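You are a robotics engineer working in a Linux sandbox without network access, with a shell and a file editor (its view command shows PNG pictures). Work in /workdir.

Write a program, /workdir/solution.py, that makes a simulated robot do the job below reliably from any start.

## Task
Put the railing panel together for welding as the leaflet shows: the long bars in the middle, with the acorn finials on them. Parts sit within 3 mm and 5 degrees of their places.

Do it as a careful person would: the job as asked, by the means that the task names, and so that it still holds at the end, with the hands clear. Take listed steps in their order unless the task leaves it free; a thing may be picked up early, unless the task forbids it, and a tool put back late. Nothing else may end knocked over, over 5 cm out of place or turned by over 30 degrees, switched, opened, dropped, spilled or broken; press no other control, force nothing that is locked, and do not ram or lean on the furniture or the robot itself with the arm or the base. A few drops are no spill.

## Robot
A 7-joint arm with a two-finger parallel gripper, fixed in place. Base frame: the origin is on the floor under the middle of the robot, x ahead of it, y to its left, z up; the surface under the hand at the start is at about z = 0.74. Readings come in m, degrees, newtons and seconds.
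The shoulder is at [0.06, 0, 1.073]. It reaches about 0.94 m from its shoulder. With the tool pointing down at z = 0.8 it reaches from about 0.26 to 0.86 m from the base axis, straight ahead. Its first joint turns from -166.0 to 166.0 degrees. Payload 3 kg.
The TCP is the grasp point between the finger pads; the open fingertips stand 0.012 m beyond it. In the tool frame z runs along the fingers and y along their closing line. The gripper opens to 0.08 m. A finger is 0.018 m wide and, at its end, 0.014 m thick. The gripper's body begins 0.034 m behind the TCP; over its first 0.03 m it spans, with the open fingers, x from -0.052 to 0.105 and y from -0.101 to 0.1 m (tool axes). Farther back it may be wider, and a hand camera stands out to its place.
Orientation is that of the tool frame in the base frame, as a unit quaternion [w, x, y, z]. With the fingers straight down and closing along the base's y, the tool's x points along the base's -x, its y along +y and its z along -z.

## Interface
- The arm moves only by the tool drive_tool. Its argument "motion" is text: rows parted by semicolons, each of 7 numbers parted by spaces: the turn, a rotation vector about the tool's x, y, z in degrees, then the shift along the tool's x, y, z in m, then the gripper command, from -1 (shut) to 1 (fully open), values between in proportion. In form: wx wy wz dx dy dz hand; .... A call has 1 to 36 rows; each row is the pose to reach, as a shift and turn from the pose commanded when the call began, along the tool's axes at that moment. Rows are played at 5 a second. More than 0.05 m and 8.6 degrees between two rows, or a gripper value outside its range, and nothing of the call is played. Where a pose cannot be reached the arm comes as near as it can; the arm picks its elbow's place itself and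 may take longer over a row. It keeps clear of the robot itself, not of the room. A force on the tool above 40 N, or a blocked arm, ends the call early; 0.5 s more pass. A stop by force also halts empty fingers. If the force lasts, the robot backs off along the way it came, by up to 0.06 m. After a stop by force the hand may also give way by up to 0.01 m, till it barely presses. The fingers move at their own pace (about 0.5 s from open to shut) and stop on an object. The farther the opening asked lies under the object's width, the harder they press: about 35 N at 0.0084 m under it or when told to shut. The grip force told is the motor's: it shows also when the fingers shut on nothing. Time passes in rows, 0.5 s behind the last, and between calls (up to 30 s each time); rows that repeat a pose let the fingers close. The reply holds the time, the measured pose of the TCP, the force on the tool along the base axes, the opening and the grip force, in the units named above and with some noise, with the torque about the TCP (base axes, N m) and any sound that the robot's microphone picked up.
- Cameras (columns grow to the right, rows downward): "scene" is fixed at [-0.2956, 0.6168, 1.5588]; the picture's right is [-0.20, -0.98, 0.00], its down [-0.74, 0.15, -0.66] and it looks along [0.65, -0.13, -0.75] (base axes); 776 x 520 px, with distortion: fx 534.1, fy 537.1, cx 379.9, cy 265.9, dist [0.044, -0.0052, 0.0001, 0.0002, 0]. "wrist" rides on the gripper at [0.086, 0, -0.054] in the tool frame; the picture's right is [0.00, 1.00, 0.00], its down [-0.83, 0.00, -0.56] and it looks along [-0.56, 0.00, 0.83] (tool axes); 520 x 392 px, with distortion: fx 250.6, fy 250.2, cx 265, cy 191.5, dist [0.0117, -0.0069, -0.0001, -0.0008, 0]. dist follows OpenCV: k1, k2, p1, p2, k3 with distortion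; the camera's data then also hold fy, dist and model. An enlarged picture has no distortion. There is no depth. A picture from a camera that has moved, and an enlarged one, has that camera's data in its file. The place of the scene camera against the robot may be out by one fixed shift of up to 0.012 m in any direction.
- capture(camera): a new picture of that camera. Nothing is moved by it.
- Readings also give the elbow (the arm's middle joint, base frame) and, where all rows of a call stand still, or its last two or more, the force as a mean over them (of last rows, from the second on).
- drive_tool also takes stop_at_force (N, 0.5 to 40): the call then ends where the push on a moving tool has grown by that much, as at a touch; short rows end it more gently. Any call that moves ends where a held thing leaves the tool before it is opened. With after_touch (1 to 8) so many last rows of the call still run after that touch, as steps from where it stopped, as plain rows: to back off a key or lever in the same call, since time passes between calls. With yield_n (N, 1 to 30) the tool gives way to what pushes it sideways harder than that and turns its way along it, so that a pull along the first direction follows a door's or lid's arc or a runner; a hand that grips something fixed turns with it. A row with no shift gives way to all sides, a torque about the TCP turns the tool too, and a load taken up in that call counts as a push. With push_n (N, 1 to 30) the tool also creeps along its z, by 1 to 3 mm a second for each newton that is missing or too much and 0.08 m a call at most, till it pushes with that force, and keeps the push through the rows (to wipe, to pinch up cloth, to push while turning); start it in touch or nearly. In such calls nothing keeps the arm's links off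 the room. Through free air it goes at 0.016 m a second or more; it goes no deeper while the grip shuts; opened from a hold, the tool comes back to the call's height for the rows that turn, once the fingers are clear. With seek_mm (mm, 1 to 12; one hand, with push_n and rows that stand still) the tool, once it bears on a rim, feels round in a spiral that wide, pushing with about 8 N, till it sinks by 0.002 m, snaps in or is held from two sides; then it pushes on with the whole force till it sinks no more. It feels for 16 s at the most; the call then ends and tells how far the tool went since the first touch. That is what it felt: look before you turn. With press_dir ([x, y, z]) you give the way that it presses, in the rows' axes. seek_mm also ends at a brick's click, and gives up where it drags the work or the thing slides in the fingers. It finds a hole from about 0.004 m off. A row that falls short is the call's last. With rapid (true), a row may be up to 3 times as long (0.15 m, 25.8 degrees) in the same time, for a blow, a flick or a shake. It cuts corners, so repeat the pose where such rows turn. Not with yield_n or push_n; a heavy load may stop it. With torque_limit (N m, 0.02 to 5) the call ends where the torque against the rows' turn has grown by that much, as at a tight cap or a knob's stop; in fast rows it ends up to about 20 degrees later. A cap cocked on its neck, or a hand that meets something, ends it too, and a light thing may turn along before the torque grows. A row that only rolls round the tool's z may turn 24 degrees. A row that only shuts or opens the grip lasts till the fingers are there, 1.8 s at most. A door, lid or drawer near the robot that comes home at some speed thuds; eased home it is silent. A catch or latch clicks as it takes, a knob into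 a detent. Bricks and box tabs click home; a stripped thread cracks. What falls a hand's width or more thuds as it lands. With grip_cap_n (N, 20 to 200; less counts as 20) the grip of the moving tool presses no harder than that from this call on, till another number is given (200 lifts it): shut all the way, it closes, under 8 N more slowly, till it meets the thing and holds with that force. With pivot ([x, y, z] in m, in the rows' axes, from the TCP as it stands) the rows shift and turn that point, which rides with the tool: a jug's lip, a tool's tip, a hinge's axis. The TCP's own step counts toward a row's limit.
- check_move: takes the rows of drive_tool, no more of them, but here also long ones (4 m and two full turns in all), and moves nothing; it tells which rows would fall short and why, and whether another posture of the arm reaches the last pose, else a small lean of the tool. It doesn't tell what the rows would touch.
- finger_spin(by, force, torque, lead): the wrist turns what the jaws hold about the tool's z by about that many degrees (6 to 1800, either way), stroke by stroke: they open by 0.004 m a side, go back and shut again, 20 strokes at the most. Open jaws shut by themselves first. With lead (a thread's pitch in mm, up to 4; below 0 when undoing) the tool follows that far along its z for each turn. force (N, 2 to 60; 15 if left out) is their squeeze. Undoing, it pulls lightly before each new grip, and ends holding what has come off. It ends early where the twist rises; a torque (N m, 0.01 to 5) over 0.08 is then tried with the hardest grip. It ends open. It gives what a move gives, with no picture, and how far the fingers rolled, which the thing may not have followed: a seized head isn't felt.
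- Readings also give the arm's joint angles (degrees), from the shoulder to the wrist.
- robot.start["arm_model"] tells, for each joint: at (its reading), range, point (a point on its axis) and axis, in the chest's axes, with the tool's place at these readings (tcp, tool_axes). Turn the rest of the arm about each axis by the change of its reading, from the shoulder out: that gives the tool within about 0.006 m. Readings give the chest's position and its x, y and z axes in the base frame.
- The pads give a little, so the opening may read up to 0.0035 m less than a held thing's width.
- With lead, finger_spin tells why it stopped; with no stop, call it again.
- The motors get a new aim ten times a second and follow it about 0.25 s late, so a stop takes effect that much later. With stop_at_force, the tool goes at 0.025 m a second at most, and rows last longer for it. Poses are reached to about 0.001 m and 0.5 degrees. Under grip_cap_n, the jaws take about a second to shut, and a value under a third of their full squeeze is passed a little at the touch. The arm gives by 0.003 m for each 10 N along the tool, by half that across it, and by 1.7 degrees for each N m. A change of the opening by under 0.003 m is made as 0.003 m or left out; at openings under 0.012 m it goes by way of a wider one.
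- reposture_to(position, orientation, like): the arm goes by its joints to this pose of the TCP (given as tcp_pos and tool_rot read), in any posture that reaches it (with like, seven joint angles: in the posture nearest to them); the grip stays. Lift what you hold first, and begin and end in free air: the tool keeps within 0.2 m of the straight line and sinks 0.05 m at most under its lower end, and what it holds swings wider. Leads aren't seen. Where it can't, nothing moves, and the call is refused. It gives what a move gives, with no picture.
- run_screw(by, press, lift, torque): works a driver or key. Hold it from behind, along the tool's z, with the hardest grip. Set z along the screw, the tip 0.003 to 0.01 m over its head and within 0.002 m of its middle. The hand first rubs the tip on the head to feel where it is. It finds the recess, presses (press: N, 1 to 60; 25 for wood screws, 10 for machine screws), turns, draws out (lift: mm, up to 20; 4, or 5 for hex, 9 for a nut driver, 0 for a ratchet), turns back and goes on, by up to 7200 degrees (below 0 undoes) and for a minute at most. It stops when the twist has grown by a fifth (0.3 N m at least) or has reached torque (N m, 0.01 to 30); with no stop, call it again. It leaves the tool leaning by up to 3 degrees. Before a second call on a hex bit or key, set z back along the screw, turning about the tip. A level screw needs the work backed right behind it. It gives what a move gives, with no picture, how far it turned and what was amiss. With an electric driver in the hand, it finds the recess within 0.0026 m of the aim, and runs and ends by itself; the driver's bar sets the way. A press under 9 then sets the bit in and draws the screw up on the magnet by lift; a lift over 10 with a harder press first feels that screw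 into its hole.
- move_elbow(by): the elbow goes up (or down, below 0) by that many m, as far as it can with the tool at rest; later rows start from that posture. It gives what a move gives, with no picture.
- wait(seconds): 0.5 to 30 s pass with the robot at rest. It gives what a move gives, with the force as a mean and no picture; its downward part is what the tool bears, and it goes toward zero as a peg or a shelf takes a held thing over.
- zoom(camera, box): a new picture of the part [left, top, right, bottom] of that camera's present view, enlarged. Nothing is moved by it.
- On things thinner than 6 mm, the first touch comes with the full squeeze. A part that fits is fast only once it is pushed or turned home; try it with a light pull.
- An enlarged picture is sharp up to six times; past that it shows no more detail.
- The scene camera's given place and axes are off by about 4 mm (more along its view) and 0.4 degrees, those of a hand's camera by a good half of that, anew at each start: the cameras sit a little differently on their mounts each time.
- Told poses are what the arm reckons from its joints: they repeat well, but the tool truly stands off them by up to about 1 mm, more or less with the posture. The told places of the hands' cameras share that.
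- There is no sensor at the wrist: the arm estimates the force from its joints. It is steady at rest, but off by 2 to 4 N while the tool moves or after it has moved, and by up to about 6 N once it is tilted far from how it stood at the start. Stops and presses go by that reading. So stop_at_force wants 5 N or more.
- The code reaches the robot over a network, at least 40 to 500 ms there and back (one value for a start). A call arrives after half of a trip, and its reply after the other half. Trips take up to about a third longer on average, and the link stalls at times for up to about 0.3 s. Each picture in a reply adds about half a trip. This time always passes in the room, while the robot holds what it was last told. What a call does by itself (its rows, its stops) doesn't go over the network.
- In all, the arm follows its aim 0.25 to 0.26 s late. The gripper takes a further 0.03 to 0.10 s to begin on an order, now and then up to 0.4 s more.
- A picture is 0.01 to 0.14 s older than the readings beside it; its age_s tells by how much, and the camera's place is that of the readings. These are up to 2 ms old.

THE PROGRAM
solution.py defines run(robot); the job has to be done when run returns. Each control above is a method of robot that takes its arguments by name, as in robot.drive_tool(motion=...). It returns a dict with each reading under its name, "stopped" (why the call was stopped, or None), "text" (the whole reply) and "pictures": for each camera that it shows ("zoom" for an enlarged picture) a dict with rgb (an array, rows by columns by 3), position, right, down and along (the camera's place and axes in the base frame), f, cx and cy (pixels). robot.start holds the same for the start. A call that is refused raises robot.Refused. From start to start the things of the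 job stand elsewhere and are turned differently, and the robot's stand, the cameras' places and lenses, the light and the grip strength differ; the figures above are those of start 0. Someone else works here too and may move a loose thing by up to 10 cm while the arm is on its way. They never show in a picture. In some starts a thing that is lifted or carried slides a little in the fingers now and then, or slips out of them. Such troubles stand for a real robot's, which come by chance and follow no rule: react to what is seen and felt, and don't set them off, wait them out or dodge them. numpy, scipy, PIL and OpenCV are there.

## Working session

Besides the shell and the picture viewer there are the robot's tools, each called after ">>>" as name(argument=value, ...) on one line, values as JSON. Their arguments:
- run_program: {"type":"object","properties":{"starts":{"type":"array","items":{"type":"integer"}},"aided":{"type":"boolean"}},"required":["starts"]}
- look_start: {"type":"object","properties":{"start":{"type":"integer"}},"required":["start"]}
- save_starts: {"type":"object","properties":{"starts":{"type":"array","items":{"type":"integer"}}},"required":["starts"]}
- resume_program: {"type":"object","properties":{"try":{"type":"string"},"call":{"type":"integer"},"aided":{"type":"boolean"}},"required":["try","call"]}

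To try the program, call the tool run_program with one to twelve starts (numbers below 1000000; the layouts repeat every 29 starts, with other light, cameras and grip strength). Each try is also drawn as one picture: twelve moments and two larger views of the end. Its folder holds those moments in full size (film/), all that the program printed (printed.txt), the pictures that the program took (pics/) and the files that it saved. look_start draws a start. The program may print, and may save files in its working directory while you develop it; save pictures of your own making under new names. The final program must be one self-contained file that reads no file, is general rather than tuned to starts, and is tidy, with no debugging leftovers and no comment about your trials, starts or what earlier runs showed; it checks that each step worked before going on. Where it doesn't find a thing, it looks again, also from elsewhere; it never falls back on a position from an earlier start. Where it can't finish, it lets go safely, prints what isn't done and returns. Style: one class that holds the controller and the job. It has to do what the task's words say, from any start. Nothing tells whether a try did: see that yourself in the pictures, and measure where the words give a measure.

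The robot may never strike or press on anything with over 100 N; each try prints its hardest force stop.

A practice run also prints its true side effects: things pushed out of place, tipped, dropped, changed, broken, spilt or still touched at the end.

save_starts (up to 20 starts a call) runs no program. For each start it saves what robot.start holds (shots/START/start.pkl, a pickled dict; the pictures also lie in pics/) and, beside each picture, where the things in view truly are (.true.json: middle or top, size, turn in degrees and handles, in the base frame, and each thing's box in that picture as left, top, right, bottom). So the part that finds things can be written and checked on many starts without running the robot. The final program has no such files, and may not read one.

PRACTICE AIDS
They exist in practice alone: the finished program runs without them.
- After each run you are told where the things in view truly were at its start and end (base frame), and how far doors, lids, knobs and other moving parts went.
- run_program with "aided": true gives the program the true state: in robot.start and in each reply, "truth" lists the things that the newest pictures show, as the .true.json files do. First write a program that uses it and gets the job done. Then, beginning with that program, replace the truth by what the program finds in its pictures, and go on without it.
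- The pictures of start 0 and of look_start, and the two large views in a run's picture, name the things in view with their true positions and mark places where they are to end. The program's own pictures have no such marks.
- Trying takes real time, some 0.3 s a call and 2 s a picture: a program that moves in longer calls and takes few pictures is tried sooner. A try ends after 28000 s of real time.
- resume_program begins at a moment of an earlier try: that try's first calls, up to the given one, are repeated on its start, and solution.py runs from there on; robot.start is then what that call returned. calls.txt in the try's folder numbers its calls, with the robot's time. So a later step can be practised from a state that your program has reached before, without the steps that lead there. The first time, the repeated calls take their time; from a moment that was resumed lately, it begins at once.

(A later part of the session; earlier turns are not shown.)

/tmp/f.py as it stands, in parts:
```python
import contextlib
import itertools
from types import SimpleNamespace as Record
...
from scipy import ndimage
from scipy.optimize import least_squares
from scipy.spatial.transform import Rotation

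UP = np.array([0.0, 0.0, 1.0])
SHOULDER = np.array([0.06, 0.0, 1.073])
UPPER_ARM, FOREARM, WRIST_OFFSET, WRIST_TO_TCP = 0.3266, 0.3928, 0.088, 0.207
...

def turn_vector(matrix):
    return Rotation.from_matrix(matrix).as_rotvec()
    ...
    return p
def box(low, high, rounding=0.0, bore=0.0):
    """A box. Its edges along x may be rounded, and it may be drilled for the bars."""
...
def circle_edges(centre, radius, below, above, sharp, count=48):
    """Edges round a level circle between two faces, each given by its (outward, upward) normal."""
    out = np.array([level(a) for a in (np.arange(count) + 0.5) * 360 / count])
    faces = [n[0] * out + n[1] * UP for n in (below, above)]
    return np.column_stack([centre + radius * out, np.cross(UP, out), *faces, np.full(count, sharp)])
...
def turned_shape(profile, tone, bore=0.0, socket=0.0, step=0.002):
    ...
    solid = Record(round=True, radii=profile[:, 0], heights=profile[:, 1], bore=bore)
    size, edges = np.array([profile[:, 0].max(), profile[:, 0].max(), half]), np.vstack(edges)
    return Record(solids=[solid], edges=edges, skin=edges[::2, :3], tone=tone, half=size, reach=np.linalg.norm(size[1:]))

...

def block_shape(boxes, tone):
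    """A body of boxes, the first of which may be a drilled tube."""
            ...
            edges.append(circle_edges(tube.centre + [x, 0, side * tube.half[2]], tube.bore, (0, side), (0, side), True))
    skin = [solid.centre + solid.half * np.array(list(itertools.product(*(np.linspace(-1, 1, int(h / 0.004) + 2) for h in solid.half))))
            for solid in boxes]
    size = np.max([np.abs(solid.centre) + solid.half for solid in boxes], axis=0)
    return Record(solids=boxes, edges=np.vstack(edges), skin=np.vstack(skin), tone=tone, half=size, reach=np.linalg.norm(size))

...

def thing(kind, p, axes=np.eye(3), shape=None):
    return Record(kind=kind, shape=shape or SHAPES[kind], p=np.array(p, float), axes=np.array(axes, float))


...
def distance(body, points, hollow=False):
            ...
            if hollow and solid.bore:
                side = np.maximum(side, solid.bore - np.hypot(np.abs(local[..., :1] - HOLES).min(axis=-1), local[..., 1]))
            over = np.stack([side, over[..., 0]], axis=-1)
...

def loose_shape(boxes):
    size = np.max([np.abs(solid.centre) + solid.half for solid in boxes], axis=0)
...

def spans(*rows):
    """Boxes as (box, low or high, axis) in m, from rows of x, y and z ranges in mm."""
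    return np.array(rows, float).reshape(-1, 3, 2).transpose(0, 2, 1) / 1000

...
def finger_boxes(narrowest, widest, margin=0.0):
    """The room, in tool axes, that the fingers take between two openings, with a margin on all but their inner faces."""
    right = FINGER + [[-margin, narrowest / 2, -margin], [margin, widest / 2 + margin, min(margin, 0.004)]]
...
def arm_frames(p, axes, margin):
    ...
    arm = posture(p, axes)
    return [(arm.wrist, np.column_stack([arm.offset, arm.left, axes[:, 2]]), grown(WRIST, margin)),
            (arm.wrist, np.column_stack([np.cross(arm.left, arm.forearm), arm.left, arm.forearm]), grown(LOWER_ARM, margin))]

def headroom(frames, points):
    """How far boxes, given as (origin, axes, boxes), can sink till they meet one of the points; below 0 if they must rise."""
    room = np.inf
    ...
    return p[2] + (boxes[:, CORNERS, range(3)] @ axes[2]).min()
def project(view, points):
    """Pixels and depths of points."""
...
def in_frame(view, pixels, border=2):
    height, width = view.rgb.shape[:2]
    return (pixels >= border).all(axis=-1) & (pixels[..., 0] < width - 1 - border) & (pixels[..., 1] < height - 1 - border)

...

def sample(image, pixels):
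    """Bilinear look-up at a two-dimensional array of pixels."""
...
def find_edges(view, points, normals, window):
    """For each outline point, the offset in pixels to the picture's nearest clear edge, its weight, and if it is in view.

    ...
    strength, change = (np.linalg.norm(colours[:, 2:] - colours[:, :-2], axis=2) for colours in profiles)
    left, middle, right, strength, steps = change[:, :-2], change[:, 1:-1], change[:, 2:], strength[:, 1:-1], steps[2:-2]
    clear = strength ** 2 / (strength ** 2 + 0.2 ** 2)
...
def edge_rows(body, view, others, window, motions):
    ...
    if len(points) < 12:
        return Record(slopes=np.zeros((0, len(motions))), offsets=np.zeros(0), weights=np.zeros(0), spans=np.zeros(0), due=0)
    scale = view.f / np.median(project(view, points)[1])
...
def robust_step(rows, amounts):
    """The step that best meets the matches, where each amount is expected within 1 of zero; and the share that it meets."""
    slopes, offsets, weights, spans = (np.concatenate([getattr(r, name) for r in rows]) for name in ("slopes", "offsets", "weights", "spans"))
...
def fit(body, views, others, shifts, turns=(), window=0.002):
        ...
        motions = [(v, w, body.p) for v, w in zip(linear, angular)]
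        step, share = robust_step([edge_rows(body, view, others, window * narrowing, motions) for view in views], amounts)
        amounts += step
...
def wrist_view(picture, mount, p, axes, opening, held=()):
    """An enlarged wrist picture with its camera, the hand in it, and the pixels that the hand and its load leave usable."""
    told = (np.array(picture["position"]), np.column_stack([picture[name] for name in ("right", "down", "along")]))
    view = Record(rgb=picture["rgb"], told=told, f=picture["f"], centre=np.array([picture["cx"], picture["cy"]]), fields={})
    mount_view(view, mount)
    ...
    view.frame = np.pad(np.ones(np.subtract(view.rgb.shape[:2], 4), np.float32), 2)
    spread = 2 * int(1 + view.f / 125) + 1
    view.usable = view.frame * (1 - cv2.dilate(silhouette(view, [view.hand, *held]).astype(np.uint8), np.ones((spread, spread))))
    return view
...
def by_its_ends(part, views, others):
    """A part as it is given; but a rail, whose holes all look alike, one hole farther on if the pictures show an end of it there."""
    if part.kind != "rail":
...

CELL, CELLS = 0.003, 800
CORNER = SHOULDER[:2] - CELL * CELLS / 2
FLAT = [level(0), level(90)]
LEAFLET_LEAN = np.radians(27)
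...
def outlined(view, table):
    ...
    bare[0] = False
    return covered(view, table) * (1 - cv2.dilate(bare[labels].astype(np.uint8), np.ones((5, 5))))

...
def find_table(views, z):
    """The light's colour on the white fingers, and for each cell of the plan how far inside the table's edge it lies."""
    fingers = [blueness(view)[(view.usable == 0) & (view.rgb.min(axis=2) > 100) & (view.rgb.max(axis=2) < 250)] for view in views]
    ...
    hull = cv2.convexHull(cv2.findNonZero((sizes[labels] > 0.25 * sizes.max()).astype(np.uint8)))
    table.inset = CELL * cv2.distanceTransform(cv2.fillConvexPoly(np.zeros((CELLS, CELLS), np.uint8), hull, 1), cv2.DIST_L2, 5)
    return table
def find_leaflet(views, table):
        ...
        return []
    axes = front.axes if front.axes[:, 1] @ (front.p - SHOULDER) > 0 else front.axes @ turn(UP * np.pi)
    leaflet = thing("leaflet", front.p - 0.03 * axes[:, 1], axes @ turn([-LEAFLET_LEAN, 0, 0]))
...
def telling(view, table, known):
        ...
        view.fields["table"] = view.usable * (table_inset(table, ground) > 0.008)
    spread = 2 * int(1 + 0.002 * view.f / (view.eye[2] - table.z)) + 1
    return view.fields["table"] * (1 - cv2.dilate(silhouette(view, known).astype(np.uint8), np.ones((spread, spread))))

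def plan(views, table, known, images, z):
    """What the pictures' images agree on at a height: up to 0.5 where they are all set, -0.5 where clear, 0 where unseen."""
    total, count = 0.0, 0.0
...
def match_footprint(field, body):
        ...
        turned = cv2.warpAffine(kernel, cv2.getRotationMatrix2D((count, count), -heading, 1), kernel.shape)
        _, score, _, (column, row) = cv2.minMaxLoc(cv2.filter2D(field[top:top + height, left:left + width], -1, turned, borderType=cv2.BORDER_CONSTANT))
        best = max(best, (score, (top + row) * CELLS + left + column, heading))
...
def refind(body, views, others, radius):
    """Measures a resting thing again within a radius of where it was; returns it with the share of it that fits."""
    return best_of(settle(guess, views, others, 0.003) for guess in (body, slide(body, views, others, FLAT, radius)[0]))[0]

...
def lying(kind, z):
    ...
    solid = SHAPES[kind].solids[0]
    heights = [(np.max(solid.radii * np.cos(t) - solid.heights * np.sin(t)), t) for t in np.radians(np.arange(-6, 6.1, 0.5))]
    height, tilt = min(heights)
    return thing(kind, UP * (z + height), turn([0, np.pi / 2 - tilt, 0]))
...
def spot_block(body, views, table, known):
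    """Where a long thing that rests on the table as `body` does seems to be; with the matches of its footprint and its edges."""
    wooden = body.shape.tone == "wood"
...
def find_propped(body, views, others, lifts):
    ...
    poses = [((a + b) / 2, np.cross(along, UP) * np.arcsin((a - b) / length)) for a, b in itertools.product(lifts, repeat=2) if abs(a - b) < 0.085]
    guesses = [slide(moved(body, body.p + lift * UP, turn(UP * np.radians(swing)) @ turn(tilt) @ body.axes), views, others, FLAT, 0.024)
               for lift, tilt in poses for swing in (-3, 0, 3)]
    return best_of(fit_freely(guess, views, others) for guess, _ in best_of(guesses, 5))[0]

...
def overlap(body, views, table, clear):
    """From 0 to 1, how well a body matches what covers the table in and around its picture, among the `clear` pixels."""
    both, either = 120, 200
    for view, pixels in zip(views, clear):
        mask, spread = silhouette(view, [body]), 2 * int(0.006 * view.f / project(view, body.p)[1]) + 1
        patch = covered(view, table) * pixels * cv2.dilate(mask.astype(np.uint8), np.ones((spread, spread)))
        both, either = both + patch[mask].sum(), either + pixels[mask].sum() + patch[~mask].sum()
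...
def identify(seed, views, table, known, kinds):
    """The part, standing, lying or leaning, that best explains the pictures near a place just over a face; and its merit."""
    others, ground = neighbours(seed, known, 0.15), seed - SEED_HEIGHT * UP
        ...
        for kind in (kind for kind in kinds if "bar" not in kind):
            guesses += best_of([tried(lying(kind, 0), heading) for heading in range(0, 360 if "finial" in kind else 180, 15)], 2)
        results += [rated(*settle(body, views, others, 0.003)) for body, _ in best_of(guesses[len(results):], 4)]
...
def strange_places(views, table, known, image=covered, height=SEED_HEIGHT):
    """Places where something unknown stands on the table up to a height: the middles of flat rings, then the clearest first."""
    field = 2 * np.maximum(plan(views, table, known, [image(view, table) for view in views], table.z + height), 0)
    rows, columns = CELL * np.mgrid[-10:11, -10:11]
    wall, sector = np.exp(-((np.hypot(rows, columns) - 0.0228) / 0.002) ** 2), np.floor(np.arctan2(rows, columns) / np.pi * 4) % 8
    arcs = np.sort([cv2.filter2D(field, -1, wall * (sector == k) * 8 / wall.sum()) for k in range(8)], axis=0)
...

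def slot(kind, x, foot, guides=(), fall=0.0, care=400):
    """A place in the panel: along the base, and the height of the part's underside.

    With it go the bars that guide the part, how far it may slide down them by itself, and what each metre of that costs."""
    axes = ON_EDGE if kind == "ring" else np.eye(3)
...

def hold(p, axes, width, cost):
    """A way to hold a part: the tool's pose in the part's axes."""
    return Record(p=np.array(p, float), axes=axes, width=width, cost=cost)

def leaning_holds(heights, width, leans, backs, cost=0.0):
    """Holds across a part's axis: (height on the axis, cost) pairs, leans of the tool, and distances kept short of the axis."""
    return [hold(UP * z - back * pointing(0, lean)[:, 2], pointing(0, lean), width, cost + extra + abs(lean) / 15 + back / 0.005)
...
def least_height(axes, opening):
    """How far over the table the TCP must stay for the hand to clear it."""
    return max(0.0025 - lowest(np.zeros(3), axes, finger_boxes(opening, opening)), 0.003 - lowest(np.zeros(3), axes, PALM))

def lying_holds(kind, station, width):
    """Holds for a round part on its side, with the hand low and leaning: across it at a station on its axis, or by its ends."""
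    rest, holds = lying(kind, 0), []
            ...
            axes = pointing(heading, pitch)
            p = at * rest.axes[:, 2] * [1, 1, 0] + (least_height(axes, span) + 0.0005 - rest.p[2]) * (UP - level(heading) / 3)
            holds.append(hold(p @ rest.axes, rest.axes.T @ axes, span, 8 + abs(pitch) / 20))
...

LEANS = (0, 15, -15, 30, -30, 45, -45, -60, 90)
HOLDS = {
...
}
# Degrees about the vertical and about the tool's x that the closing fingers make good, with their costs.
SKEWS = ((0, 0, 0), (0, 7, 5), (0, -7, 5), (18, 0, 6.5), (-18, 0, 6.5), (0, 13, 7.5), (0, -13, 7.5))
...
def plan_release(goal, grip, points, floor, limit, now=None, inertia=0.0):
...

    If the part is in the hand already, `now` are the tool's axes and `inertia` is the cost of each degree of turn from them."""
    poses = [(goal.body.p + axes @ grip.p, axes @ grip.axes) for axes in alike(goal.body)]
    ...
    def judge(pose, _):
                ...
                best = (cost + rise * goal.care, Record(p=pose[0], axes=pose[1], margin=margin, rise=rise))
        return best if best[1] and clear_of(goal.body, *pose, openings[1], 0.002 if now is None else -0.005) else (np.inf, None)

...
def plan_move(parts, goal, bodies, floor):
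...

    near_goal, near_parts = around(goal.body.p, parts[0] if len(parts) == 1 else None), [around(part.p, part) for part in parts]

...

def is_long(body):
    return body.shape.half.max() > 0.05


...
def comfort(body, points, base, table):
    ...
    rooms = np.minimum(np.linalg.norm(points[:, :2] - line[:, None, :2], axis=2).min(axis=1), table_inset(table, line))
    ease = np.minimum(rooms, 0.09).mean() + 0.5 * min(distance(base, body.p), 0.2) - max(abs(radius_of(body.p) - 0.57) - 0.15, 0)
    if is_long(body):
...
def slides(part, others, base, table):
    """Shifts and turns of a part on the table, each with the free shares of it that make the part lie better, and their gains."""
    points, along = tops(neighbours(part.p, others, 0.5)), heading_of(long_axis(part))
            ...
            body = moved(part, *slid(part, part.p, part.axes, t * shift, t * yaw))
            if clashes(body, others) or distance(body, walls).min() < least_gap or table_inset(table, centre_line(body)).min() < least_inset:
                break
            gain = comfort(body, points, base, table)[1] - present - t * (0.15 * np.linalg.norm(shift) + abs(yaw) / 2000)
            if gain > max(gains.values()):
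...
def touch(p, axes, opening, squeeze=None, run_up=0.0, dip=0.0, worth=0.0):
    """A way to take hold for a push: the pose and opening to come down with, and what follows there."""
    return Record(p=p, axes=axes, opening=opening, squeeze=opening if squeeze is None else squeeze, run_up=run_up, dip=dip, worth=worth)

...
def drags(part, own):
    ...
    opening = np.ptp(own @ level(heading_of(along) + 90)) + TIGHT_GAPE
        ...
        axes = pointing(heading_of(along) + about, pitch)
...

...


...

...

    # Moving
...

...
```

```bash
cd /workdir && rm src/*.w && cat > tidy1.py <<'EOF'
from ed import *
# ---- geo
sub('geo','import contextlib\n','''"""Puts a railing panel together: bars, sleeves, a rail, rings, a second rail and finials, on the base.

The wrist camera surveys the table, and the edges of models of the parts are fitted to its pictures. Each part is
taken with the hold that leaves the hand most room, measured in the fingers, lined up with its place, lowered by feel
and looked at once it is there. After a setback the hand is emptied and the table is surveyed again.

Lengths are in metres and angles in degrees, in the robot's base frame, unless it says otherwise.
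"""
import contextlib
''')
sub('geo','from scipy.optimize import least_squares\n','')
sub('geo','\nUP = np.array','\n# Geometry and the arm\'s posture\n\nUP = np.array')
# ---- shapes
sub('shapes','def box(low','\n\n# Models of the parts\n\ndef box(low')
sub('shapes','''    size, edges = np.array([profile[:, 0].max(), profile[:, 0].max(), half]), np.vstack(edges)
    return Record(solids=[solid], edges=edges, skin=edges[::2, :3], tone=tone, half=size, reach=np.linalg.norm(size[1:]))''',
'''    radius, edges = profile[:, 0].max(), np.vstack(edges)
    return Record(solids=[solid], edges=edges, skin=edges[::2, :3], tone=tone, half=np.array([radius, radius, half]),
                  reach=np.hypot(radius, half))''')
sub('shapes','''def block_shape(boxes, tone):''','''def box_points(solid):
    steps = [np.linspace(-1, 1, int(half / 0.004) + 2) for half in solid.half]
    return solid.centre + solid.half * np.array(list(itertools.product(*steps)))


def plain_shape(boxes):
    """A body of boxes that only takes up room."""
    size = np.max([np.abs(solid.centre) + solid.half for solid in boxes], axis=0)
    return Record(solids=boxes, half=size, reach=np.linalg.norm(size))


def block_shape(boxes, tone):''')
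sub('shapes','''    skin = [solid.centre + solid.half * np.array(list(itertools.product(*(np.linspace(-1, 1, int(h / 0.004) + 2) for h in solid.half))))
            for solid in boxes]
    size = np.max([np.abs(solid.centre) + solid.half for solid in boxes], axis=0)
    return Record(solids=boxes, edges=np.vstack(edges), skin=np.vstack(skin), tone=tone, half=size, reach=np.linalg.norm(size))''',
'''    skin = np.vstack([box_points(solid) for solid in boxes])
    return Record(**vars(plain_shape(boxes)), edges=np.vstack(edges), skin=skin, tone=tone)''')
swap('shapes','loose_shape','')
for f in ('vision','detect','plan'): sub(f,'loose_shape','plain_shape',0)
sub('shapes','''                side = np.maximum(side, solid.bore - np.hypot(np.abs(local[..., :1] - HOLES).min(axis=-1), local[..., 1]))''',
'''                off_hole = np.hypot(np.abs(local[..., :1] - HOLES).min(axis=-1), local[..., 1])
                side = np.maximum(side, solid.bore - off_hole)''')
sub('shapes','''    """Edges round a level circle between two faces, each given by its (outward, upward) normal."""''',
'''    """Edges round a level circle between two faces, each given by its (outward, upward) normal.

    An edge is a row of its point, its direction, the normals of its two faces, and whether it is sharp."""''')
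sub('shapes','''def thing(kind, p, axes=np.eye(3), shape=None):
''','''def thing(kind, p, axes=np.eye(3), shape=None):
    """A body: a shape at a pose."""
''')
# ---- body
sub('body','\n\ndef spans(','\n\n# The room that the hand and the arm take\n\ndef spans(')
sub('body','spans(','ranges(',0)
sub('body','"""How far boxes, given as (origin, axes, boxes), can sink till they meet one of the points; below 0 if they must rise."""','"""How far frames of (origin, axes, boxes) can sink till they meet one of the points; below 0 if they must rise."""')
sub('body','"""The room, in tool axes, that the fingers take between two openings, with a margin on all but their inner faces."""','"""The room, in tool axes, that the fingers take between two openings, with a margin on their outer faces."""')
sub('body','''    return [(arm.wrist, np.column_stack([arm.offset, arm.left, axes[:, 2]]), grown(WRIST, margin)),
            (arm.wrist, np.column_stack([np.cross(arm.left, arm.forearm), arm.left, arm.forearm]), grown(LOWER_ARM, margin))]''',
'''    wrist = np.column_stack([arm.offset, arm.left, axes[:, 2]])
    forearm = np.column_stack([np.cross(arm.left, arm.forearm), arm.left, arm.forearm])
    return [(arm.wrist, wrist, grown(WRIST, margin)), (arm.wrist, forearm, grown(LOWER_ARM, margin))]''')
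# ---- vision
sub('vision','def project(','\n\n# Fitting models to pictures\n\ndef project(')
sub('vision','''    height, width = view.rgb.shape[:2]
    return (pixels >= border).all(axis=-1) & (pixels[..., 0] < width - 1 - border) & (pixels[..., 1] < height - 1 - border)''',
'''    return ((pixels >= border) & (pixels < np.array(view.rgb.shape[1::-1]) - 1 - border)).all(axis=-1)''')
sub('vision','"""An enlarged wrist picture with its camera, the hand in it, and the pixels that the hand and its load leave usable."""','"""An enlarged wrist picture with its camera, the hand in it, and the pixels that hand and load leave usable."""')
sub('vision',"the offset in pixels to the picture's nearest clear edge, its weight, and if it is in view.","the offset in pixels to the nearest clear edge, its weight, and if it is in view.")
sub('vision','"""A part as it is given; but a rail, whose holes all look alike, one hole farther on if the pictures show an end of it there."""','"""A part as it is given; but a rail, whose holes all look alike, one hole farther on if its ends show there."""')
sub('vision','''    left, middle, right, strength, steps = change[:, :-2], change[:, 1:-1], change[:, 2:], strength[:, 1:-1], steps[2:-2]''',
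'''    left, middle, right = change[:, :-2], change[:, 1:-1], change[:, 2:]
    strength, steps = strength[:, 1:-1], steps[2:-2]''')
sub('vision','"""The step that best meets the matches, where each amount is expected within 1 of zero; and the share that it meets."""','"""The step that best meets the matches, with each amount expected within 1 of zero; and the share it meets."""')
sub('vision','''        return Record(slopes=np.zeros((0, len(motions))), offsets=np.zeros(0), weights=np.zeros(0), spans=np.zeros(0), due=0)''',
'''        nothing = np.zeros(0)
        return Record(slopes=np.zeros((0, len(motions))), offsets=nothing, weights=nothing, spans=nothing, due=0)''')
sub('vision','''        step, share = robust_step([edge_rows(body, view, others, window * narrowing, motions) for view in views], amounts)''',
'''        rows = [edge_rows(body, view, others, window * narrowing, motions) for view in views]
        step, share = robust_step(rows, amounts)''')
sub('vision','''    view = Record(rgb=picture["rgb"], told=told, f=picture["f"], centre=np.array([picture["cx"], picture["cy"]]), fields={})''',
'''    centre = np.array([picture["cx"], picture["cy"]])
    view = Record(rgb=picture["rgb"], told=told, f=picture["f"], centre=centre, fields={})''')
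sub('vision','''    spread = 2 * int(1 + view.f / 125) + 1
    view.usable = view.frame * (1 - cv2.dilate(silhouette(view, [view.hand, *held]).astype(np.uint8), np.ones((spread, spread))))''',
'''    view.usable = view.frame * (1 - widened(silhouette(view, [view.hand, *held]), 1 + view.f / 125))''')
sub('vision','''def sample(image''','''def widened(mask, pixels):
    side = 2 * int(pixels) + 1
    return cv2.dilate(mask.astype(np.uint8), np.ones((side, side)))


def sample(image''')
# ---- detect
sub('detect','\n\nCELL, CELLS','\n\n# Finding things on the table\n\n# The plan is a grid of cells over the ground around the robot.\nCELL, CELLS')
sub('detect','''    return covered(view, table) * (1 - cv2.dilate(bare[labels].astype(np.uint8), np.ones((5, 5))))''','''    return covered(view, table) * (1 - widened(bare[labels], 2))''')
sub('detect','''    spread = 2 * int(1 + 0.002 * view.f / (view.eye[2] - table.z)) + 1
    return view.fields["table"] * (1 - cv2.dilate(silhouette(view, known).astype(np.uint8), np.ones((spread, spread))))''',
'''    return view.fields["table"] * (1 - widened(silhouette(view, known), 1 + 0.002 * view.f / (view.eye[2] - table.z)))''')
sub('detect','''        mask, spread = silhouette(view, [body]), 2 * int(0.006 * view.f / project(view, body.p)[1]) + 1
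        patch = covered(view, table) * pixels * cv2.dilate(mask.astype(np.uint8), np.ones((spread, spread)))''',
'''        mask = silhouette(view, [body])
        patch = covered(view, table) * pixels * widened(mask, 0.006 * view.f / project(view, body.p)[1])''')
sub('detect','''"""What the pictures' images agree on at a height: up to 0.5 where they are all set, -0.5 where clear, 0 where unseen."""''','''"""What the views' images agree on at a height: 0.5 where they are all set, -0.5 where clear, 0 where unseen."""''')
sub('detect','''"""From 0 to 1, how well a body matches what covers the table in and around its picture, among the `clear` pixels."""''','''"""From 0 to 1, how well a body matches what covers the table in and around it, among the `clear` pixels."""''')
sub('detect','''"""The part, standing, lying or leaning, that best explains the pictures near a place just over a face; and its merit."""''','''"""The part, standing, lying or leaning, that best explains the pictures near a seed over a face; and its merit."""''')
sub('detect','''"""Places where something unknown stands on the table up to a height: the middles of flat rings, then the clearest first."""''','''"""Places where something unknown reaches up to a height: the middles of flat rings, then the clearest first."""''')
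sub('detect','''"""The light's colour on the white fingers, and for each cell of the plan how far inside the table's edge it lies."""''','''"""The light's colour on the white fingers, and how far inside the table's edge each cell of the plan lies."""''')
sub('detect','''"""Where a long thing that rests on the table as `body` does seems to be; with the matches of its footprint and its edges."""''','''"""Where a long thing that rests as `body` does seems to be; with the matches of its footprint and its edges."""''')
sub('detect','''        _, score, _, (column, row) = cv2.minMaxLoc(cv2.filter2D(field[top:top + height, left:left + width], -1, turned, borderType=cv2.BORDER_CONSTANT))''',
'''        scores = cv2.filter2D(field[top:top + height, left:left + width], -1, turned, borderType=cv2.BORDER_CONSTANT)
        _, score, _, (column, row) = cv2.minMaxLoc(scores)''')
sub('detect','''    table.inset = CELL * cv2.distanceTransform(cv2.fillConvexPoly(np.zeros((CELLS, CELLS), np.uint8), hull, 1), cv2.DIST_L2, 5)''',
'''    top = cv2.fillConvexPoly(np.zeros((CELLS, CELLS), np.uint8), hull, 1)
    table.inset = CELL * cv2.distanceTransform(top, cv2.DIST_L2, 5)''')
sub('detect','''    return best_of(settle(guess, views, others, 0.003) for guess in (body, slide(body, views, others, FLAT, radius)[0]))[0]''',
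'''    guesses = (body, slide(body, views, others, FLAT, radius)[0])
    return best_of(settle(guess, views, others, 0.003) for guess in guesses)[0]''')
sub('detect','''    heights = [(np.max(solid.radii * np.cos(t) - solid.heights * np.sin(t)), t) for t in np.radians(np.arange(-6, 6.1, 0.5))]
    height, tilt = min(heights)''','''    tilts = np.radians(np.arange(-6, 6.1, 0.5))
    height, tilt = min((np.max(solid.radii * np.cos(t) - solid.heights * np.sin(t)), t) for t in tilts)''')
sub('detect','''    guesses = [slide(moved(body, body.p + lift * UP, turn(UP * np.radians(swing)) @ turn(tilt) @ body.axes), views, others, FLAT, 0.024)
               for lift, tilt in poses for swing in (-3, 0, 3)]
''','''    bodies = [moved(body, body.p + lift * UP, swung(swing) @ turn(tilt) @ body.axes)
              for lift, tilt in poses for swing in (-3, 0, 3)]
    guesses = [slide(guess, views, others, FLAT, 0.024) for guess in bodies]
''')
sub('geo','''def turn_vector(''','''def swung(angle):
    """Rotation matrix of a turn about the vertical."""
    return turn(UP * np.radians(angle))


def turn_vector(''')
import re
for f in ('detect','plan','main'):
    s=open(path(f)).read()
    s=re.sub(r'turn\(UP \* np\.radians\(((?:[^()]|\([^()]*\))*)\)\)',r'swung(\1)',s).replace('turn(UP * np.pi)','swung(180)')
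    open(path(f),'w').write(s)
sub('detect','''    wall, sector = np.exp(-((np.hypot(rows, columns) - 0.0228) / 0.002) ** 2), np.floor(np.arctan2(rows, columns) / np.pi * 4) % 8''',
'''    wall = np.exp(-((np.hypot(rows, columns) - 0.0228) / 0.002) ** 2)
    sector = np.floor(np.arctan2(rows, columns) / np.pi * 4) % 8''')
sub('detect','''            guesses += best_of([tried(lying(kind, 0), heading) for heading in range(0, 360 if "finial" in kind else 180, 15)], 2)''',
'''            headings = range(0, 360 if "finial" in kind else 180, 15)
            guesses += best_of([tried(lying(kind, 0), heading) for heading in headings], 2)''')
# ---- plan
sub('plan','\n\ndef slot(','\n\n# The panel as the leaflet shows it\n\ndef slot(')
sub('plan','\n\ndef hold(','\n\n# Planning holds and moves\n\ndef hold(')
sub('plan','\n\ndef is_long(','\n\n# Planning pushes for parts that the hand can\'t take where they lie\n\ndef is_long(')
sub('plan','"""Shifts and turns of a part on the table, each with the free shares of it that make the part lie better, and their gains."""','"""Shifts and turns of a part, each with the free shares of it that make the part lie better, and their gains."""')
sub('plan',"If the part is in the hand already, `now` are the tool's axes and `inertia` is the cost of each degree of turn from them.","With the part in the hand, `now` are the tool's axes and `inertia` is the cost of each degree of turn from them.")
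sub('plan',"Holds across a part's axis: (height on the axis, cost) pairs, leans of the tool, and distances kept short of the axis.","Holds across a part's axis: at (height, cost) pairs, with leans of the tool, and by distances short of it.")
sub('plan',"Holds for a round part on its side, with the hand low and leaning: across it at a station on its axis, or by its ends.","Low, leaning holds for a round part on its side: across it at a station on its axis, or by its ends.")
sub('plan',"With it go the bars that guide the part, how far it may slide down them by itself, and what each metre of that costs.","With it go the bars that guide the part, how far it may slide down them by itself, and the cost of that a metre.")
sub('plan','''            if clashes(body, others) or distance(body, walls).min() < least_gap or table_inset(table, centre_line(body)).min() < least_inset:
                break
            gain = comfort(body, points, base, table)[1] - present - t * (0.15 * np.linalg.norm(shift) + abs(yaw) / 2000)''',
'''            off_table = table_inset(table, centre_line(body)).min() < least_inset
            if off_table or clashes(body, others) or distance(body, walls).min() < least_gap:
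                break
            effort = t * (0.15 * np.linalg.norm(shift) + abs(yaw) / 2000)
            gain = comfort(body, points, base, table)[1] - present - effort''')
sub('plan','''    return max(0.0025 - lowest(np.zeros(3), axes, finger_boxes(opening, opening)), 0.003 - lowest(np.zeros(3), axes, PALM))''',
'''    tcp = np.zeros(3)
    return max(0.0025 - lowest(tcp, axes, finger_boxes(opening, opening)), 0.003 - lowest(tcp, axes, PALM))''')
sub('plan','''            p = at * rest.axes[:, 2] * [1, 1, 0] + (least_height(axes, span) + 0.0005 - rest.p[2]) * (UP - level(heading) / 3)''',
'''            over_axis = least_height(axes, span) + 0.0005 - rest.p[2]
            p = at * rest.axes[:, 2] * [1, 1, 0] + over_axis * (UP - level(heading) / 3)''')
s=open(path('plan')).read()
a=s.index('LEANS = ('); b=s.index('# Degrees about the vertical')
s=s[:a]+'''def bar_holds(height):
    return leaning_holds([(height, 0)], 0.016, LEANS[:-1], (0, 0.013)) + leaning_holds([(0, 0)], 0.016, [90], [0.007])


def finial_holds(kind, high, low):
    return leaning_holds([(high, 0), (low, 0.1)], 0.024, LEANS, (0, 0.003, 0.007)) + lying_holds(kind, low, 0.024)


LEANS = (0, 15, -15, 30, -30, 45, -45, -60, 90)
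HOLDS = {
    "long bar": bar_holds(0.076),
    "short bar": bar_holds(0.062),
    "ball finial": finial_holds("ball finial", -0.0055, -0.012),
    "acorn finial": finial_holds("acorn finial", -0.0065, -0.013),
    "sleeve": [*leaning_holds([(0.004, 0)], 0.025, (*LEANS, 54), (0, 0.003, 0.007)),
               *lying_holds("sleeve", 0, 0.025),
               *leaning_holds([(0.0, 3)], 0.025, [40], [0.01]),
               *leaning_holds([(-0.006, 4)], 0.025, [35], [0.015])],
    "rail": [*(hold([x, 0, z], pointing(0, lean), 0.03, abs(lean) / 10 + abs(x) / 0.01 + extra)
               for x, lean in [*itertools.product((0, -0.033, 0.033), (0, 15, -15)), (0, 30), (0, -30)]
               for z, extra in ((0.0072, 0), (0.01, 2.5))),
             *(face_hold(0.017, 0.015, abs(lean) / 10 + abs(x) / 0.01, x, lean)
               for x in (0, -0.033, 0.033) for lean in (0, 20, -20))],
    "ring": [*(face_hold(height, 0.02, cost + 50 * abs(x), x)
               for height, cost in ((0.021, 0), (0.0265, 4), (0.03, 7)) for x in (0, -0.013, 0.013)),
             hold([-0.003, 0, 0.013], pointing(0, 57), 0.048, 5),
             *leaning_holds([(0, 0)], 0.048, (0, 30, 45, 60, 90, -60, -45, -30), [0.008], 1)],
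}
'''+s[b:]
open(path('plan'),'w').write(s)
sub('plan','''        return best if best[1] and clear_of(goal.body, *pose, openings[1], 0.002 if now is None else -0.005) else (np.inf, None)''',
'''        free = best[1] and clear_of(goal.body, *pose, openings[1], 0.002 if now is None else -0.005)
        return best if free else (np.inf, None)''')
sub('plan','''    near_goal, near_parts = around(goal.body.p, parts[0] if len(parts) == 1 else None), [around(part.p, part) for part in parts]''',
'''    near_goal = around(goal.body.p, parts[0] if len(parts) == 1 else None)
    near_parts = [around(part.p, part) for part in parts]''')
sub('plan','''    ease = np.minimum(rooms, 0.09).mean() + 0.5 * min(distance(base, body.p), 0.2) - max(abs(radius_of(body.p) - 0.57) - 0.15, 0)''',
'''    out_of_the_way = max(abs(radius_of(body.p) - 0.57) - 0.15, 0)
    ease = np.minimum(rooms, 0.09).mean() + 0.5 * min(distance(base, body.p), 0.2) - out_of_the_way''')
sub('plan','''    return Record(p=p, axes=axes, opening=opening, squeeze=opening if squeeze is None else squeeze, run_up=run_up, dip=dip, worth=worth)''',
'''    squeeze = opening if squeeze is None else squeeze
    return Record(p=p, axes=axes, opening=opening, squeeze=squeeze, run_up=run_up, dip=dip, worth=worth)''')
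sub('plan','''    for station, about, pitch, depth in itertools.product(np.linspace(-0.9, 0.9, 7), (0, 180), (0, 25, -25), (0.004, 0.001)):''',
'''    stations = np.linspace(-0.9, 0.9, 7)
    for station, about, pitch, depth in itertools.product(stations, (0, 180), (0, 25, -25), (0.004, 0.001)):''')
# ---- main
sub('main','\n\nclass Setback','\n\n# The robot at work\n\nclass Setback')
for a,b in [("By how many tolerances pictures show a part off its place, infinite if they don't show it there; and the part.","By how many tolerances a part is seen off its place, infinite if it isn't seen there; and the part."),
("The place is measured in the same pictures as the part, unless the part would hide it or the camera look level.","The place is measured in the same pictures as the part, unless it would be hidden or seen too flat."),
("Moves a part to the first of some goals on the table that the hand can bring it to; false if there is none.","Moves a part to the first of some goals that the hand can bring it to; false if there is none."),
("Moves a part to a spot from which it can go to a place, or else to one from which it can go to such a spot.","Moves a part to a spot from which it can go to a place, or else on to such a spot; false if it can't."),
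("The move that brings a part to a place; a part that lies badly, or another one in its way, is put aside first.","The move that brings a part to a place; a part that lies badly, or one in its way, is moved first."),
("Goals for each way a part can rest, on a few free spots of the table where it can be taken again; the best spots first.","Goals for each way a part can rest, on a few free spots where it can be taken again; the best first."),
("Rises, swings round the robot over all that is in the way, and ends at a pose or as far above it as is safe.","Rises, swings round the robot over all that is in the way, and ends at a pose or safely above it."),
("Looks whether the part that was under way has got to its place, and whether the rings and finials are still at theirs.","Looks whether the part under way has got to its place, and whether a spare one has come off the panel."),
("Goes through poses in free air and comes to rest at the last, where the reckoned aim is trued by the readings.","Goes through poses in free air and comes to rest at the last, where the readings true the reckoned aim.")]:
    sub('main',a,b)
sub('main','''        if carried := self.carry(part, sorted(goals, key=lambda goal: plan_move([part], goal, self.obstacles(), self.floor)[0])[:1]):''',
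'''        goals.sort(key=lambda goal: plan_move([part], goal, self.obstacles(), self.floor)[0])
        if carried := self.carry(part, goals[:1]):''')
sub('main','''        if self.setbacks in (2, 5) and place.kind in self.SMALL_PARTS and not any(part.kind == place.kind for part in self.loose):
            self.search_ledges(place.kind)
        for part in [part for part in self.loose if distance(thing("room", self.base.p, self.base.axes, OVER_BASE), tops([part])).min() < 0]:''',
'''        lost = place.kind in self.SMALL_PARTS and not any(part.kind == place.kind for part in self.loose)
        if lost and self.setbacks in (2, 5):
            self.search_ledges(place.kind)
        room = thing("room", self.base.p, self.base.axes, OVER_BASE)
        for part in [part for part in self.loose if distance(room, tops([part])).min() < 0]:''')
sub('main','''        self.lens = Record(eye=(camera["position"] - self.p) @ self.axes, f=camera["f"], centre=np.array([camera["cx"], camera["cy"]]),
                           axes=self.axes.T @ np.column_stack([camera[name] for name in ("right", "down", "along")]),
                           size=np.array(camera["rgb"].shape[1::-1]))''','''        self.lens = Record(eye=(camera["position"] - self.p) @ self.axes,
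                           axes=self.axes.T @ np.column_stack([camera[name] for name in ("right", "down", "along")]),
                           f=camera["f"], centre=np.array([camera["cx"], camera["cy"]]),
                           size=np.array(camera["rgb"].shape[1::-1]))''')
sub('main','''            numbers = [[*np.degrees(turn_vector(axes.T @ a)), *((q - p) @ axes), self.opening / 0.04 - 1] for q, a in batch]
            reply = self.robot.drive_tool(motion="; ".join(" ".join(f"{n:.5f}" for n in row) for row in numbers), **options)''',
'''            hand = self.opening / 0.04 - 1
            numbers = [[*np.degrees(turn_vector(axes.T @ a)), *((q - p) @ axes), hand] for q, a in batch]
            motion = "; ".join(" ".join(f"{n:.5f}" for n in row) for row in numbers)
            reply = self.robot.drive_tool(motion=motion, **options)''')
sub('main','''        frames = [(p, axes, np.vstack([finger_boxes(-2 * margin, widest + 2 * margin, margin) + [[0], [1]] * UP * 0.012, grown(PALM, margin)]))]''',
'''        fingers = finger_boxes(-2 * margin, widest + 2 * margin, margin) + [[0, 0, 0], [0, 0, 0.012]]
        frames = [(p, axes, np.vstack([fingers, grown(PALM, margin)]))]''')
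sub('main','''        return sum(place.kind == kind for place in SLOTS) - sum(body.kind == kind for body in self.placed + self.loose + self.held())''',
'''        known = self.placed + self.loose + self.held()
        return sum(place.kind == kind for place in SLOTS) - sum(body.kind == kind for body in known)''')
sub('main','''            self.fly(within_reach(polar(bearing(q), max(radius_of(q), 0.36), max(self.floor + 0.22, p[2] + 0.14)), axes), axes)''',
'''            q = polar(bearing(q), max(radius_of(q), 0.36), max(self.floor + 0.22, p[2] + 0.14))
            self.fly(within_reach(q, axes), axes)''')
sub('main','''        base, share = fit(start, views, self.panel()[1:], [(d, 0.001) for d in FLAT] + [(UP, 0.0007)], [(UP, 0.12)], 0.005)
        if share < 0.6 and search:
            base, share = best_of([(base, share + 0.05), settle(start, views, self.panel()[1:], 0.008)])[0]''',
'''        covers = self.panel()[1:]
        base, share = fit(start, views, covers, [(d, 0.001) for d in FLAT] + [(UP, 0.0007)], [(UP, 0.12)], 0.005)
        if share < 0.6 and search:
            base, share = best_of([(base, share + 0.05), settle(start, views, covers, 0.008)])[0]''')
sub('main','''        views = self.examine(p)
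        for seed in places_near(p, 0.05, strange_places(views, self.table, self.obstacles())) + [p] * bool(self.missing_bars()):
            if not taken(seed, self.obstacles()):
                part, merit = identify(seed, views, self.table, self.obstacles(), [*self.SMALL_PARTS, *self.missing_bars()])''',
'''        views = self.examine(p)
        seeds = places_near(p, 0.05, strange_places(views, self.table, self.obstacles()))
        for seed in seeds + [p] * bool(self.missing_bars()):
            if not taken(seed, self.obstacles()):
                kinds = [*self.SMALL_PARTS, *self.missing_bars()]
                part, merit = identify(seed, views, self.table, self.obstacles(), kinds)''')
sub('main','''                guess = slide(moved(part, self.p + swivel @ (part.p - self.p), swivel @ part.axes), views, covers, [x, z], 0.008)[0]
                fitted = fit(guess, views, covers, [(x, 0.002), (z, 0.002), (y, 0.001)], [(y, 3), (x, 1), (z, 0.3)], 0.002)''',
'''                guess = moved(part, self.p + swivel @ (part.p - self.p), swivel @ part.axes)
                guess = slide(guess, views, covers, [x, z], 0.008)[0]
                fitted = fit(guess, views, covers, [(x, 0.002), (z, 0.002), (y, 0.001)], [(y, 3), (x, 1), (z, 0.3)])''')
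sub('main','''        return moved(seat, seat.p + np.mean(shifts, axis=0)) if shifts and not (found and place.kind == "ring") else seat''',
'''        if shifts and not (found and place.kind == "ring"):
            return moved(seat, seat.p + np.mean(shifts, axis=0))
        return seat''')
sub('main','''        part, share = best_of(fit(guess, views, covers, [(d, 0.002) for d in FLAT] + [(UP, 0.001)], turns) for guess in guesses)[0]
        part = by_its_ends(part, views, covers)
        return max(np.linalg.norm(part.p - seat.p) / 0.003, turn_between(part.axes, seat.axes) / 5) if share > 0.45 else np.inf, part''',
'''        shifts = [(d, 0.002) for d in FLAT] + [(UP, 0.001)]
        part, share = best_of(fit(guess, views, covers, shifts, turns) for guess in guesses)[0]
        part = by_its_ends(part, views, covers)
        off = max(np.linalg.norm(part.p - seat.p) / self.TOLERATED_SHIFT,
                  turn_between(part.axes, seat.axes) / self.TOLERATED_TURN)
        return off if share > 0.45 else np.inf, part''')
sub('main','''    TABLE_HEIGHT = 0.74
''','''    TABLE_HEIGHT = 0.74
    TOLERATED_SHIFT, TOLERATED_TURN = 0.003, 5.0
''')
sub('main','''            if self.setbacks < 2 and by_its_ends(seen, [view], near) is not seen:
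                raise Setback(f"the {part.kind} has been shifted")
            if self.setbacks < 2 and places_near(p, 0.07, strange_places([view], self.table, others + [seen], outlined)):
                raise Setback(f"something new lies next to the {part.kind}")''',
'''            if self.setbacks < 2:
                if by_its_ends(seen, [view], near) is not seen:
                    raise Setback(f"the {part.kind} has been shifted")
                if places_near(p, 0.07, strange_places([view], self.table, others + [seen], outlined)):
                    raise Setback(f"something new lies next to the {part.kind}")''')
sub('main','''        return plan_release(goal, grip, points, self.floor, 140 if lined_up else 60, self.axes, 0.4 if lined_up else 0.005)[1]''',
'''        limit, inertia = (140, 0.4) if lined_up else (60, 0.005)
        return plan_release(goal, grip, points, self.floor, limit, self.axes, inertia)[1]''')
sub('main','''            self.fly(behind, pointing(heading, pitch if pitch > 15 and posture(behind, release.axes).stretch < 0.71 else 15))''',
'''            keep_pitch = pitch > 15 and posture(behind, release.axes).stretch < 0.71
            self.fly(behind, pointing(heading, pitch if keep_pitch else 15))''')
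sub('main','''            if self.p[2] < p[2] + release.rise + 0.005 and (place.kind != "rail" or abs(self.held()[0].axes[2, 0]) < 0.03):''',
'''            cocked = place.kind == "rail" and abs(self.held()[0].axes[2, 0]) >= 0.03
            if self.p[2] < p[2] + release.rise + 0.005 and not cocked:''')
sub('main','''        handy = [goal for goal in self.resting_places(part, steady_rests(part.kind, self.floor)[:1])[:8] if direct(goal.body)]''',
'''        goals = self.resting_places(part, steady_rests(part.kind, self.floor)[:1])
        handy = [goal for goal in goals[:8] if direct(goal.body)]''')
sub('main','''        self.fixtures, self.loose, self.placed = [], [], []
        self.surveys = self.setbacks = 0
        self.mishap = self.p
''','''        self.fixtures, self.loose, self.placed = [], [], []
        self.surveys = self.setbacks = 0
        self.mishap = self.p
''')
sub('main','except (Setback, self.robot.Refused) as setback:','except (Setback, self.robot.Refused, ValueError, IndexError, cv2.error) as setback:')
sub('main','"""Takes steps in turn; false if one of them met a setback."""','"""Takes steps in turn; false if one of them met a setback, was refused, or could not use its pictures."""')
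EOF
python tidy1.py && python wrap.py src/{geo,shapes,body,vision,detect,plan,main}.py; for f in geo shapes body vision detect plan main; do diff src/$f.py src/$f.py.w | grep '^>' | cut -c3-; done
```

```text
    "base": block_shape([box([-0.14, -0.02, 0.006], [0.14, 0.02, 0.036], 0.003, 0.008),
                         box([-0.14, -0.06, 0], [-0.1, 0.06, 0.006]),
    "tray": block_shape([box([-0.11, -0.035, 0], [0.11, 0.035, 0.004]),
                         box([-0.11, -0.027, 0.004], [0.11, -0.017, 0.014]),
    grid = step * np.array([g for g in itertools.product(range(-count, count + 1), repeat=2)
                            if np.hypot(*g) <= count + 0.5])
    profiles = [np.mean([sample(view.fields[name], line + k * along) for k in (-1.5, 0, 1.5)], axis=0)
                for name in ("even", "light")]
    slopes = [(pixel_motion(view, points, v + np.cross(w, points - about)) * normals).sum(axis=1)
              for v, w, about in motions]
    slopes, offsets, weights, spans = (np.concatenate([getattr(r, name) for r in rows])
                                       for name in ("slopes", "offsets", "weights", "spans"))
    flat = cv2.warpPerspective(image.astype(np.float32), lens @ plane, (CELLS, CELLS),
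                               flags=cv2.WARP_INVERSE_MAP | cv2.INTER_LINEAR)
    fingers = [blueness(view)[(view.usable == 0) & (view.rgb.min(axis=2) > 100) & (view.rgb.max(axis=2) < 250)]
               for view in views]
    poses = [((a + b) / 2, np.cross(along, UP) * np.arcsin((a - b) / length))
             for a, b in itertools.product(lifts, repeat=2) if abs(a - b) < 0.085]
    return [float(sum((mask * image(view, table)).sum() for view, mask in zip(views, masks)) / area)
            for image in (covered, warm)]
    return any(distance(other, skin, hollow=True).min() < -depth
               for other in neighbours(body.p, others, body.shape.reach))
    return [hold(UP * z - back * pointing(0, lean)[:, 2], pointing(0, lean), width,
                 cost + extra + abs(lean) / 15 + back / 0.005)
    if not (0.27 < arm.stretch < LONGEST_STRETCH and spin < 156 and 5 < arm.bend < 135 and arm.twist < 100
            and radius_of(arm.wrist) > 0.19):
            + max(30 - arm.bend, 0) / 10 + 10 * unsteady + arm.twist / 90 + tilt / 25 + (tilt / 35) ** 2
            + 10 * abs(axes[2, 1]))
    skews = [(yaw, swung(yaw), turn([np.radians(roll), 0, 0]), cost)
             for yaw, roll, cost in SKEWS[:1 if upright else None]]
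    poses = [(cost, part.p + axes @ grip.p, spin @ axes @ grip.axes @ roll, yaw)
             for axes in alike(part) if abs((axes @ grip.axes)[2, 1]) < 0.15
        others = [part for part in self.loose
                  if not ("bar" in part.kind and part.axes[2, 2] > 0.9 and distance(rack, part.p) < 0.07)]
        seeds = sorted((p for p in ledges(known) if not taken(p, known)),
                       key=lambda p: np.linalg.norm((p - self.mishap)[:2]))[:150]
            part, merit = best_of(identify(p, views, self.table, known, [kind])
                                  for p in seeds if np.linalg.norm(p - middle) < 0.05)[0]
                self.fixtures = [body for body in self.fixtures
                                 if body.kind != "unknown" or distance(body, part.p) > 0.05]
        things = [q for q in strange_places([view], self.table, self.obstacles() + self.held(), outlined)
                  if distance(goal.body, q) < 0.04]
                in_the_way = [other for part in parts
                              for other in neighbours(part.p, self.loose, 0.06) if other.kind != place.kind]
```

```bash
cd /workdir && for f in geo shapes body vision detect plan main; do mv src/$f.py.w src/$f.py; done; cat > src/run.py <<'EOF'


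def run(robot):
    PanelBuilder(robot).build()
EOF
cat > mkfinal.sh <<'EOF'
#!/bin/bash
cd /workdir/src; cat geo.py shapes.py body.py vision.py detect.py plan.py main.py run.py > ../solution.py; cd ..; python -c "exec(open('solution.py').read())"; python lint.py solution.py
EOF
chmod +x mkfinal.sh; ./mkfinal.sh; cat logs.py; cat t16.py; ls runs | tail -30; nproc; python - <<'EOF'
import re
s=open('/workdir/solution.py').read()
for m in re.finditer(r'\n{4,}',s): print('many blanks',s[:m.start()].count('\n'))
for m in re.finditer(r'[^\n]\n\n?(def|class) ',s): print('few blanks',s[:m.start()].count('\n')+1, repr(s[m.start()-40:m.end()+20]))
EOF
```

```text
unused method __init__
twice []
shadows turned_shape {'run'}
unread fields ['slopes', 'offsets', 'weights', 'spans', 'margin', 'release']
120 0
125 0
130 0
140 0
1995 lines
import pickle,glob,cv2,numpy as np,os
def load(run):
    if not os.path.isdir(run): run=glob.glob('runs/%03d_*'%int(run))[0]
    L=pickle.load(open(run+'/log.pkl','rb'))
    files=sorted(glob.glob(run+'/pics/*.png'),key=lambda f:(int(os.path.basename(f).split('_')[0]),f));k=0
    for i,l in enumerate(L):
        l['i']=i;l['run']=run
        for c in sorted(l['pics']):
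            if k<len(files): l['pics'][c]['file']=files[k]
            k+=1
    return L
def pic(l,c=None):
    p=dict(l['pics'][c or sorted(l['pics'])[-1]]);p['rgb']=cv2.imread(p['file'])[:,:,::-1].copy();return p
def bgr(l,label=True):
    im=pic(l)['rgb'][:,:,::-1].copy()
    if label: cv2.putText(im,'%d %s'%(l['i'],l['tag']),(4,14),0,0.5,(0,255,255),1)
    return im
from dv import *
exec(open('/workdir/src/main.py').read())
def builder(run,i):
    L=load('runs/'+run)
    while 'world' not in L[i]: i+=1
    w=L[i]['world'];B=object.__new__(PanelBuilder);T=[thing(*t) for t in w['things']]
    B.floor=w['floor'];B.mount=w['mount'];B.load=None;B.p=np.array(L[i]['tcp']);B.axes=rot_of({'tool_rot':L[i]['rot']});B.setbacks=0
    B.base=[t for t in T if t.kind=='base'][0];B.fixtures=[t for t in T if t.kind in('leaflet','tray','rack','unknown')]
    B.placed=[s for s in SLOTS if any(t.kind==s.kind and np.linalg.norm(t.p-B.seat(s).p)<1e-5 for t in T)]
    B.loose=[t for t in T if t.kind in HOLDS and not any(np.linalg.norm(t.p-B.seat(s).p)<1e-5 for s in B.placed)]
    V=[wview(l) for l in L[:14] if l['name']=='zoom' and l['tag']=='sweep'];B.table=find_table(V,B.floor);find_leaflet(V,B.table);B.L=L
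    return B
def desc(b): return '%s %s z%s h%.0f'%(b.kind,np.round(b.p*1e3,1),np.round(b.axes[:,2],2).tolist(),heading_of(b.axes[:,0]))
def mdesc(c,m): return (round(c,1),m and ('pick',attitude(m.pick[1]).round(),'grip',(m.grip.p*1e3).round(1),'rel',attitude(m.release.axes).round(),m.release.margin,round(m.release.rise*1e3)))
if __name__=='__main__':
    B=builder('010_start33',772);place=B.open_places()[0]
    for part in [p for p in B.loose if p.kind=='ball finial']:
        print(desc(part));oth=B.obstacles(without=part);pts=tops(oth)
        print([(round(attitude(g.axes)[1]),round(plan_pick(part,g,pts,B.floor,40)[0],1)) for g in HOLDS[part.kind] if abs(g.p[2])<.1 and plan_pick(part,g,pts,B.floor,40)[1]])
        for goal in B.resting_places(part):
            t=time.time();print('  ',desc(goal.body),mdesc(*plan_move(part,goal,oth,B.floor)),mdesc(*B.plan_for(goal.body,place,oth)),round(time.time()-t,1))
023_start16
024_start25
025_start20
025_start21
025_start22
025_start23
025_start24
025_start45
025_start46
025_start48
026_start41
026_start44
026_start47
026_start49
026_start50
026_start51
026_start52
026_start75
027_start10
027_start12
027_start14
027_start53
027_start54
027_start56
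027_start6
027_start7
027_start8
027_start9
028_start10
029_start10
2
few blanks 122 '(p))\n    return p\n\n\n# Models of the parts\n\ndef box(low, high, round'
few blanks 277 '# The room that the hand and the arm take\n\ndef ranges(*rows):\n    "'
few blanks 330 '[2]).min()\n\n\n# Fitting models to pictures\n\ndef project(view, points'
few blanks 940 'n)]\n\n\n# The panel as the leaflet shows it\n\ndef slot(kind, x, foot, '
few blanks 965 ' in (1, 2))]\n\n\n# Planning holds and moves\n\ndef hold(p, axes, width,'
few blanks 1158 "s that the hand can't take where they lie\n\ndef is_long(body):\n    r"
few blanks 1281 'shes, judge, 40)[1]\n\n\n# The robot at work\n\nclass Setback(Exception):\n'
```

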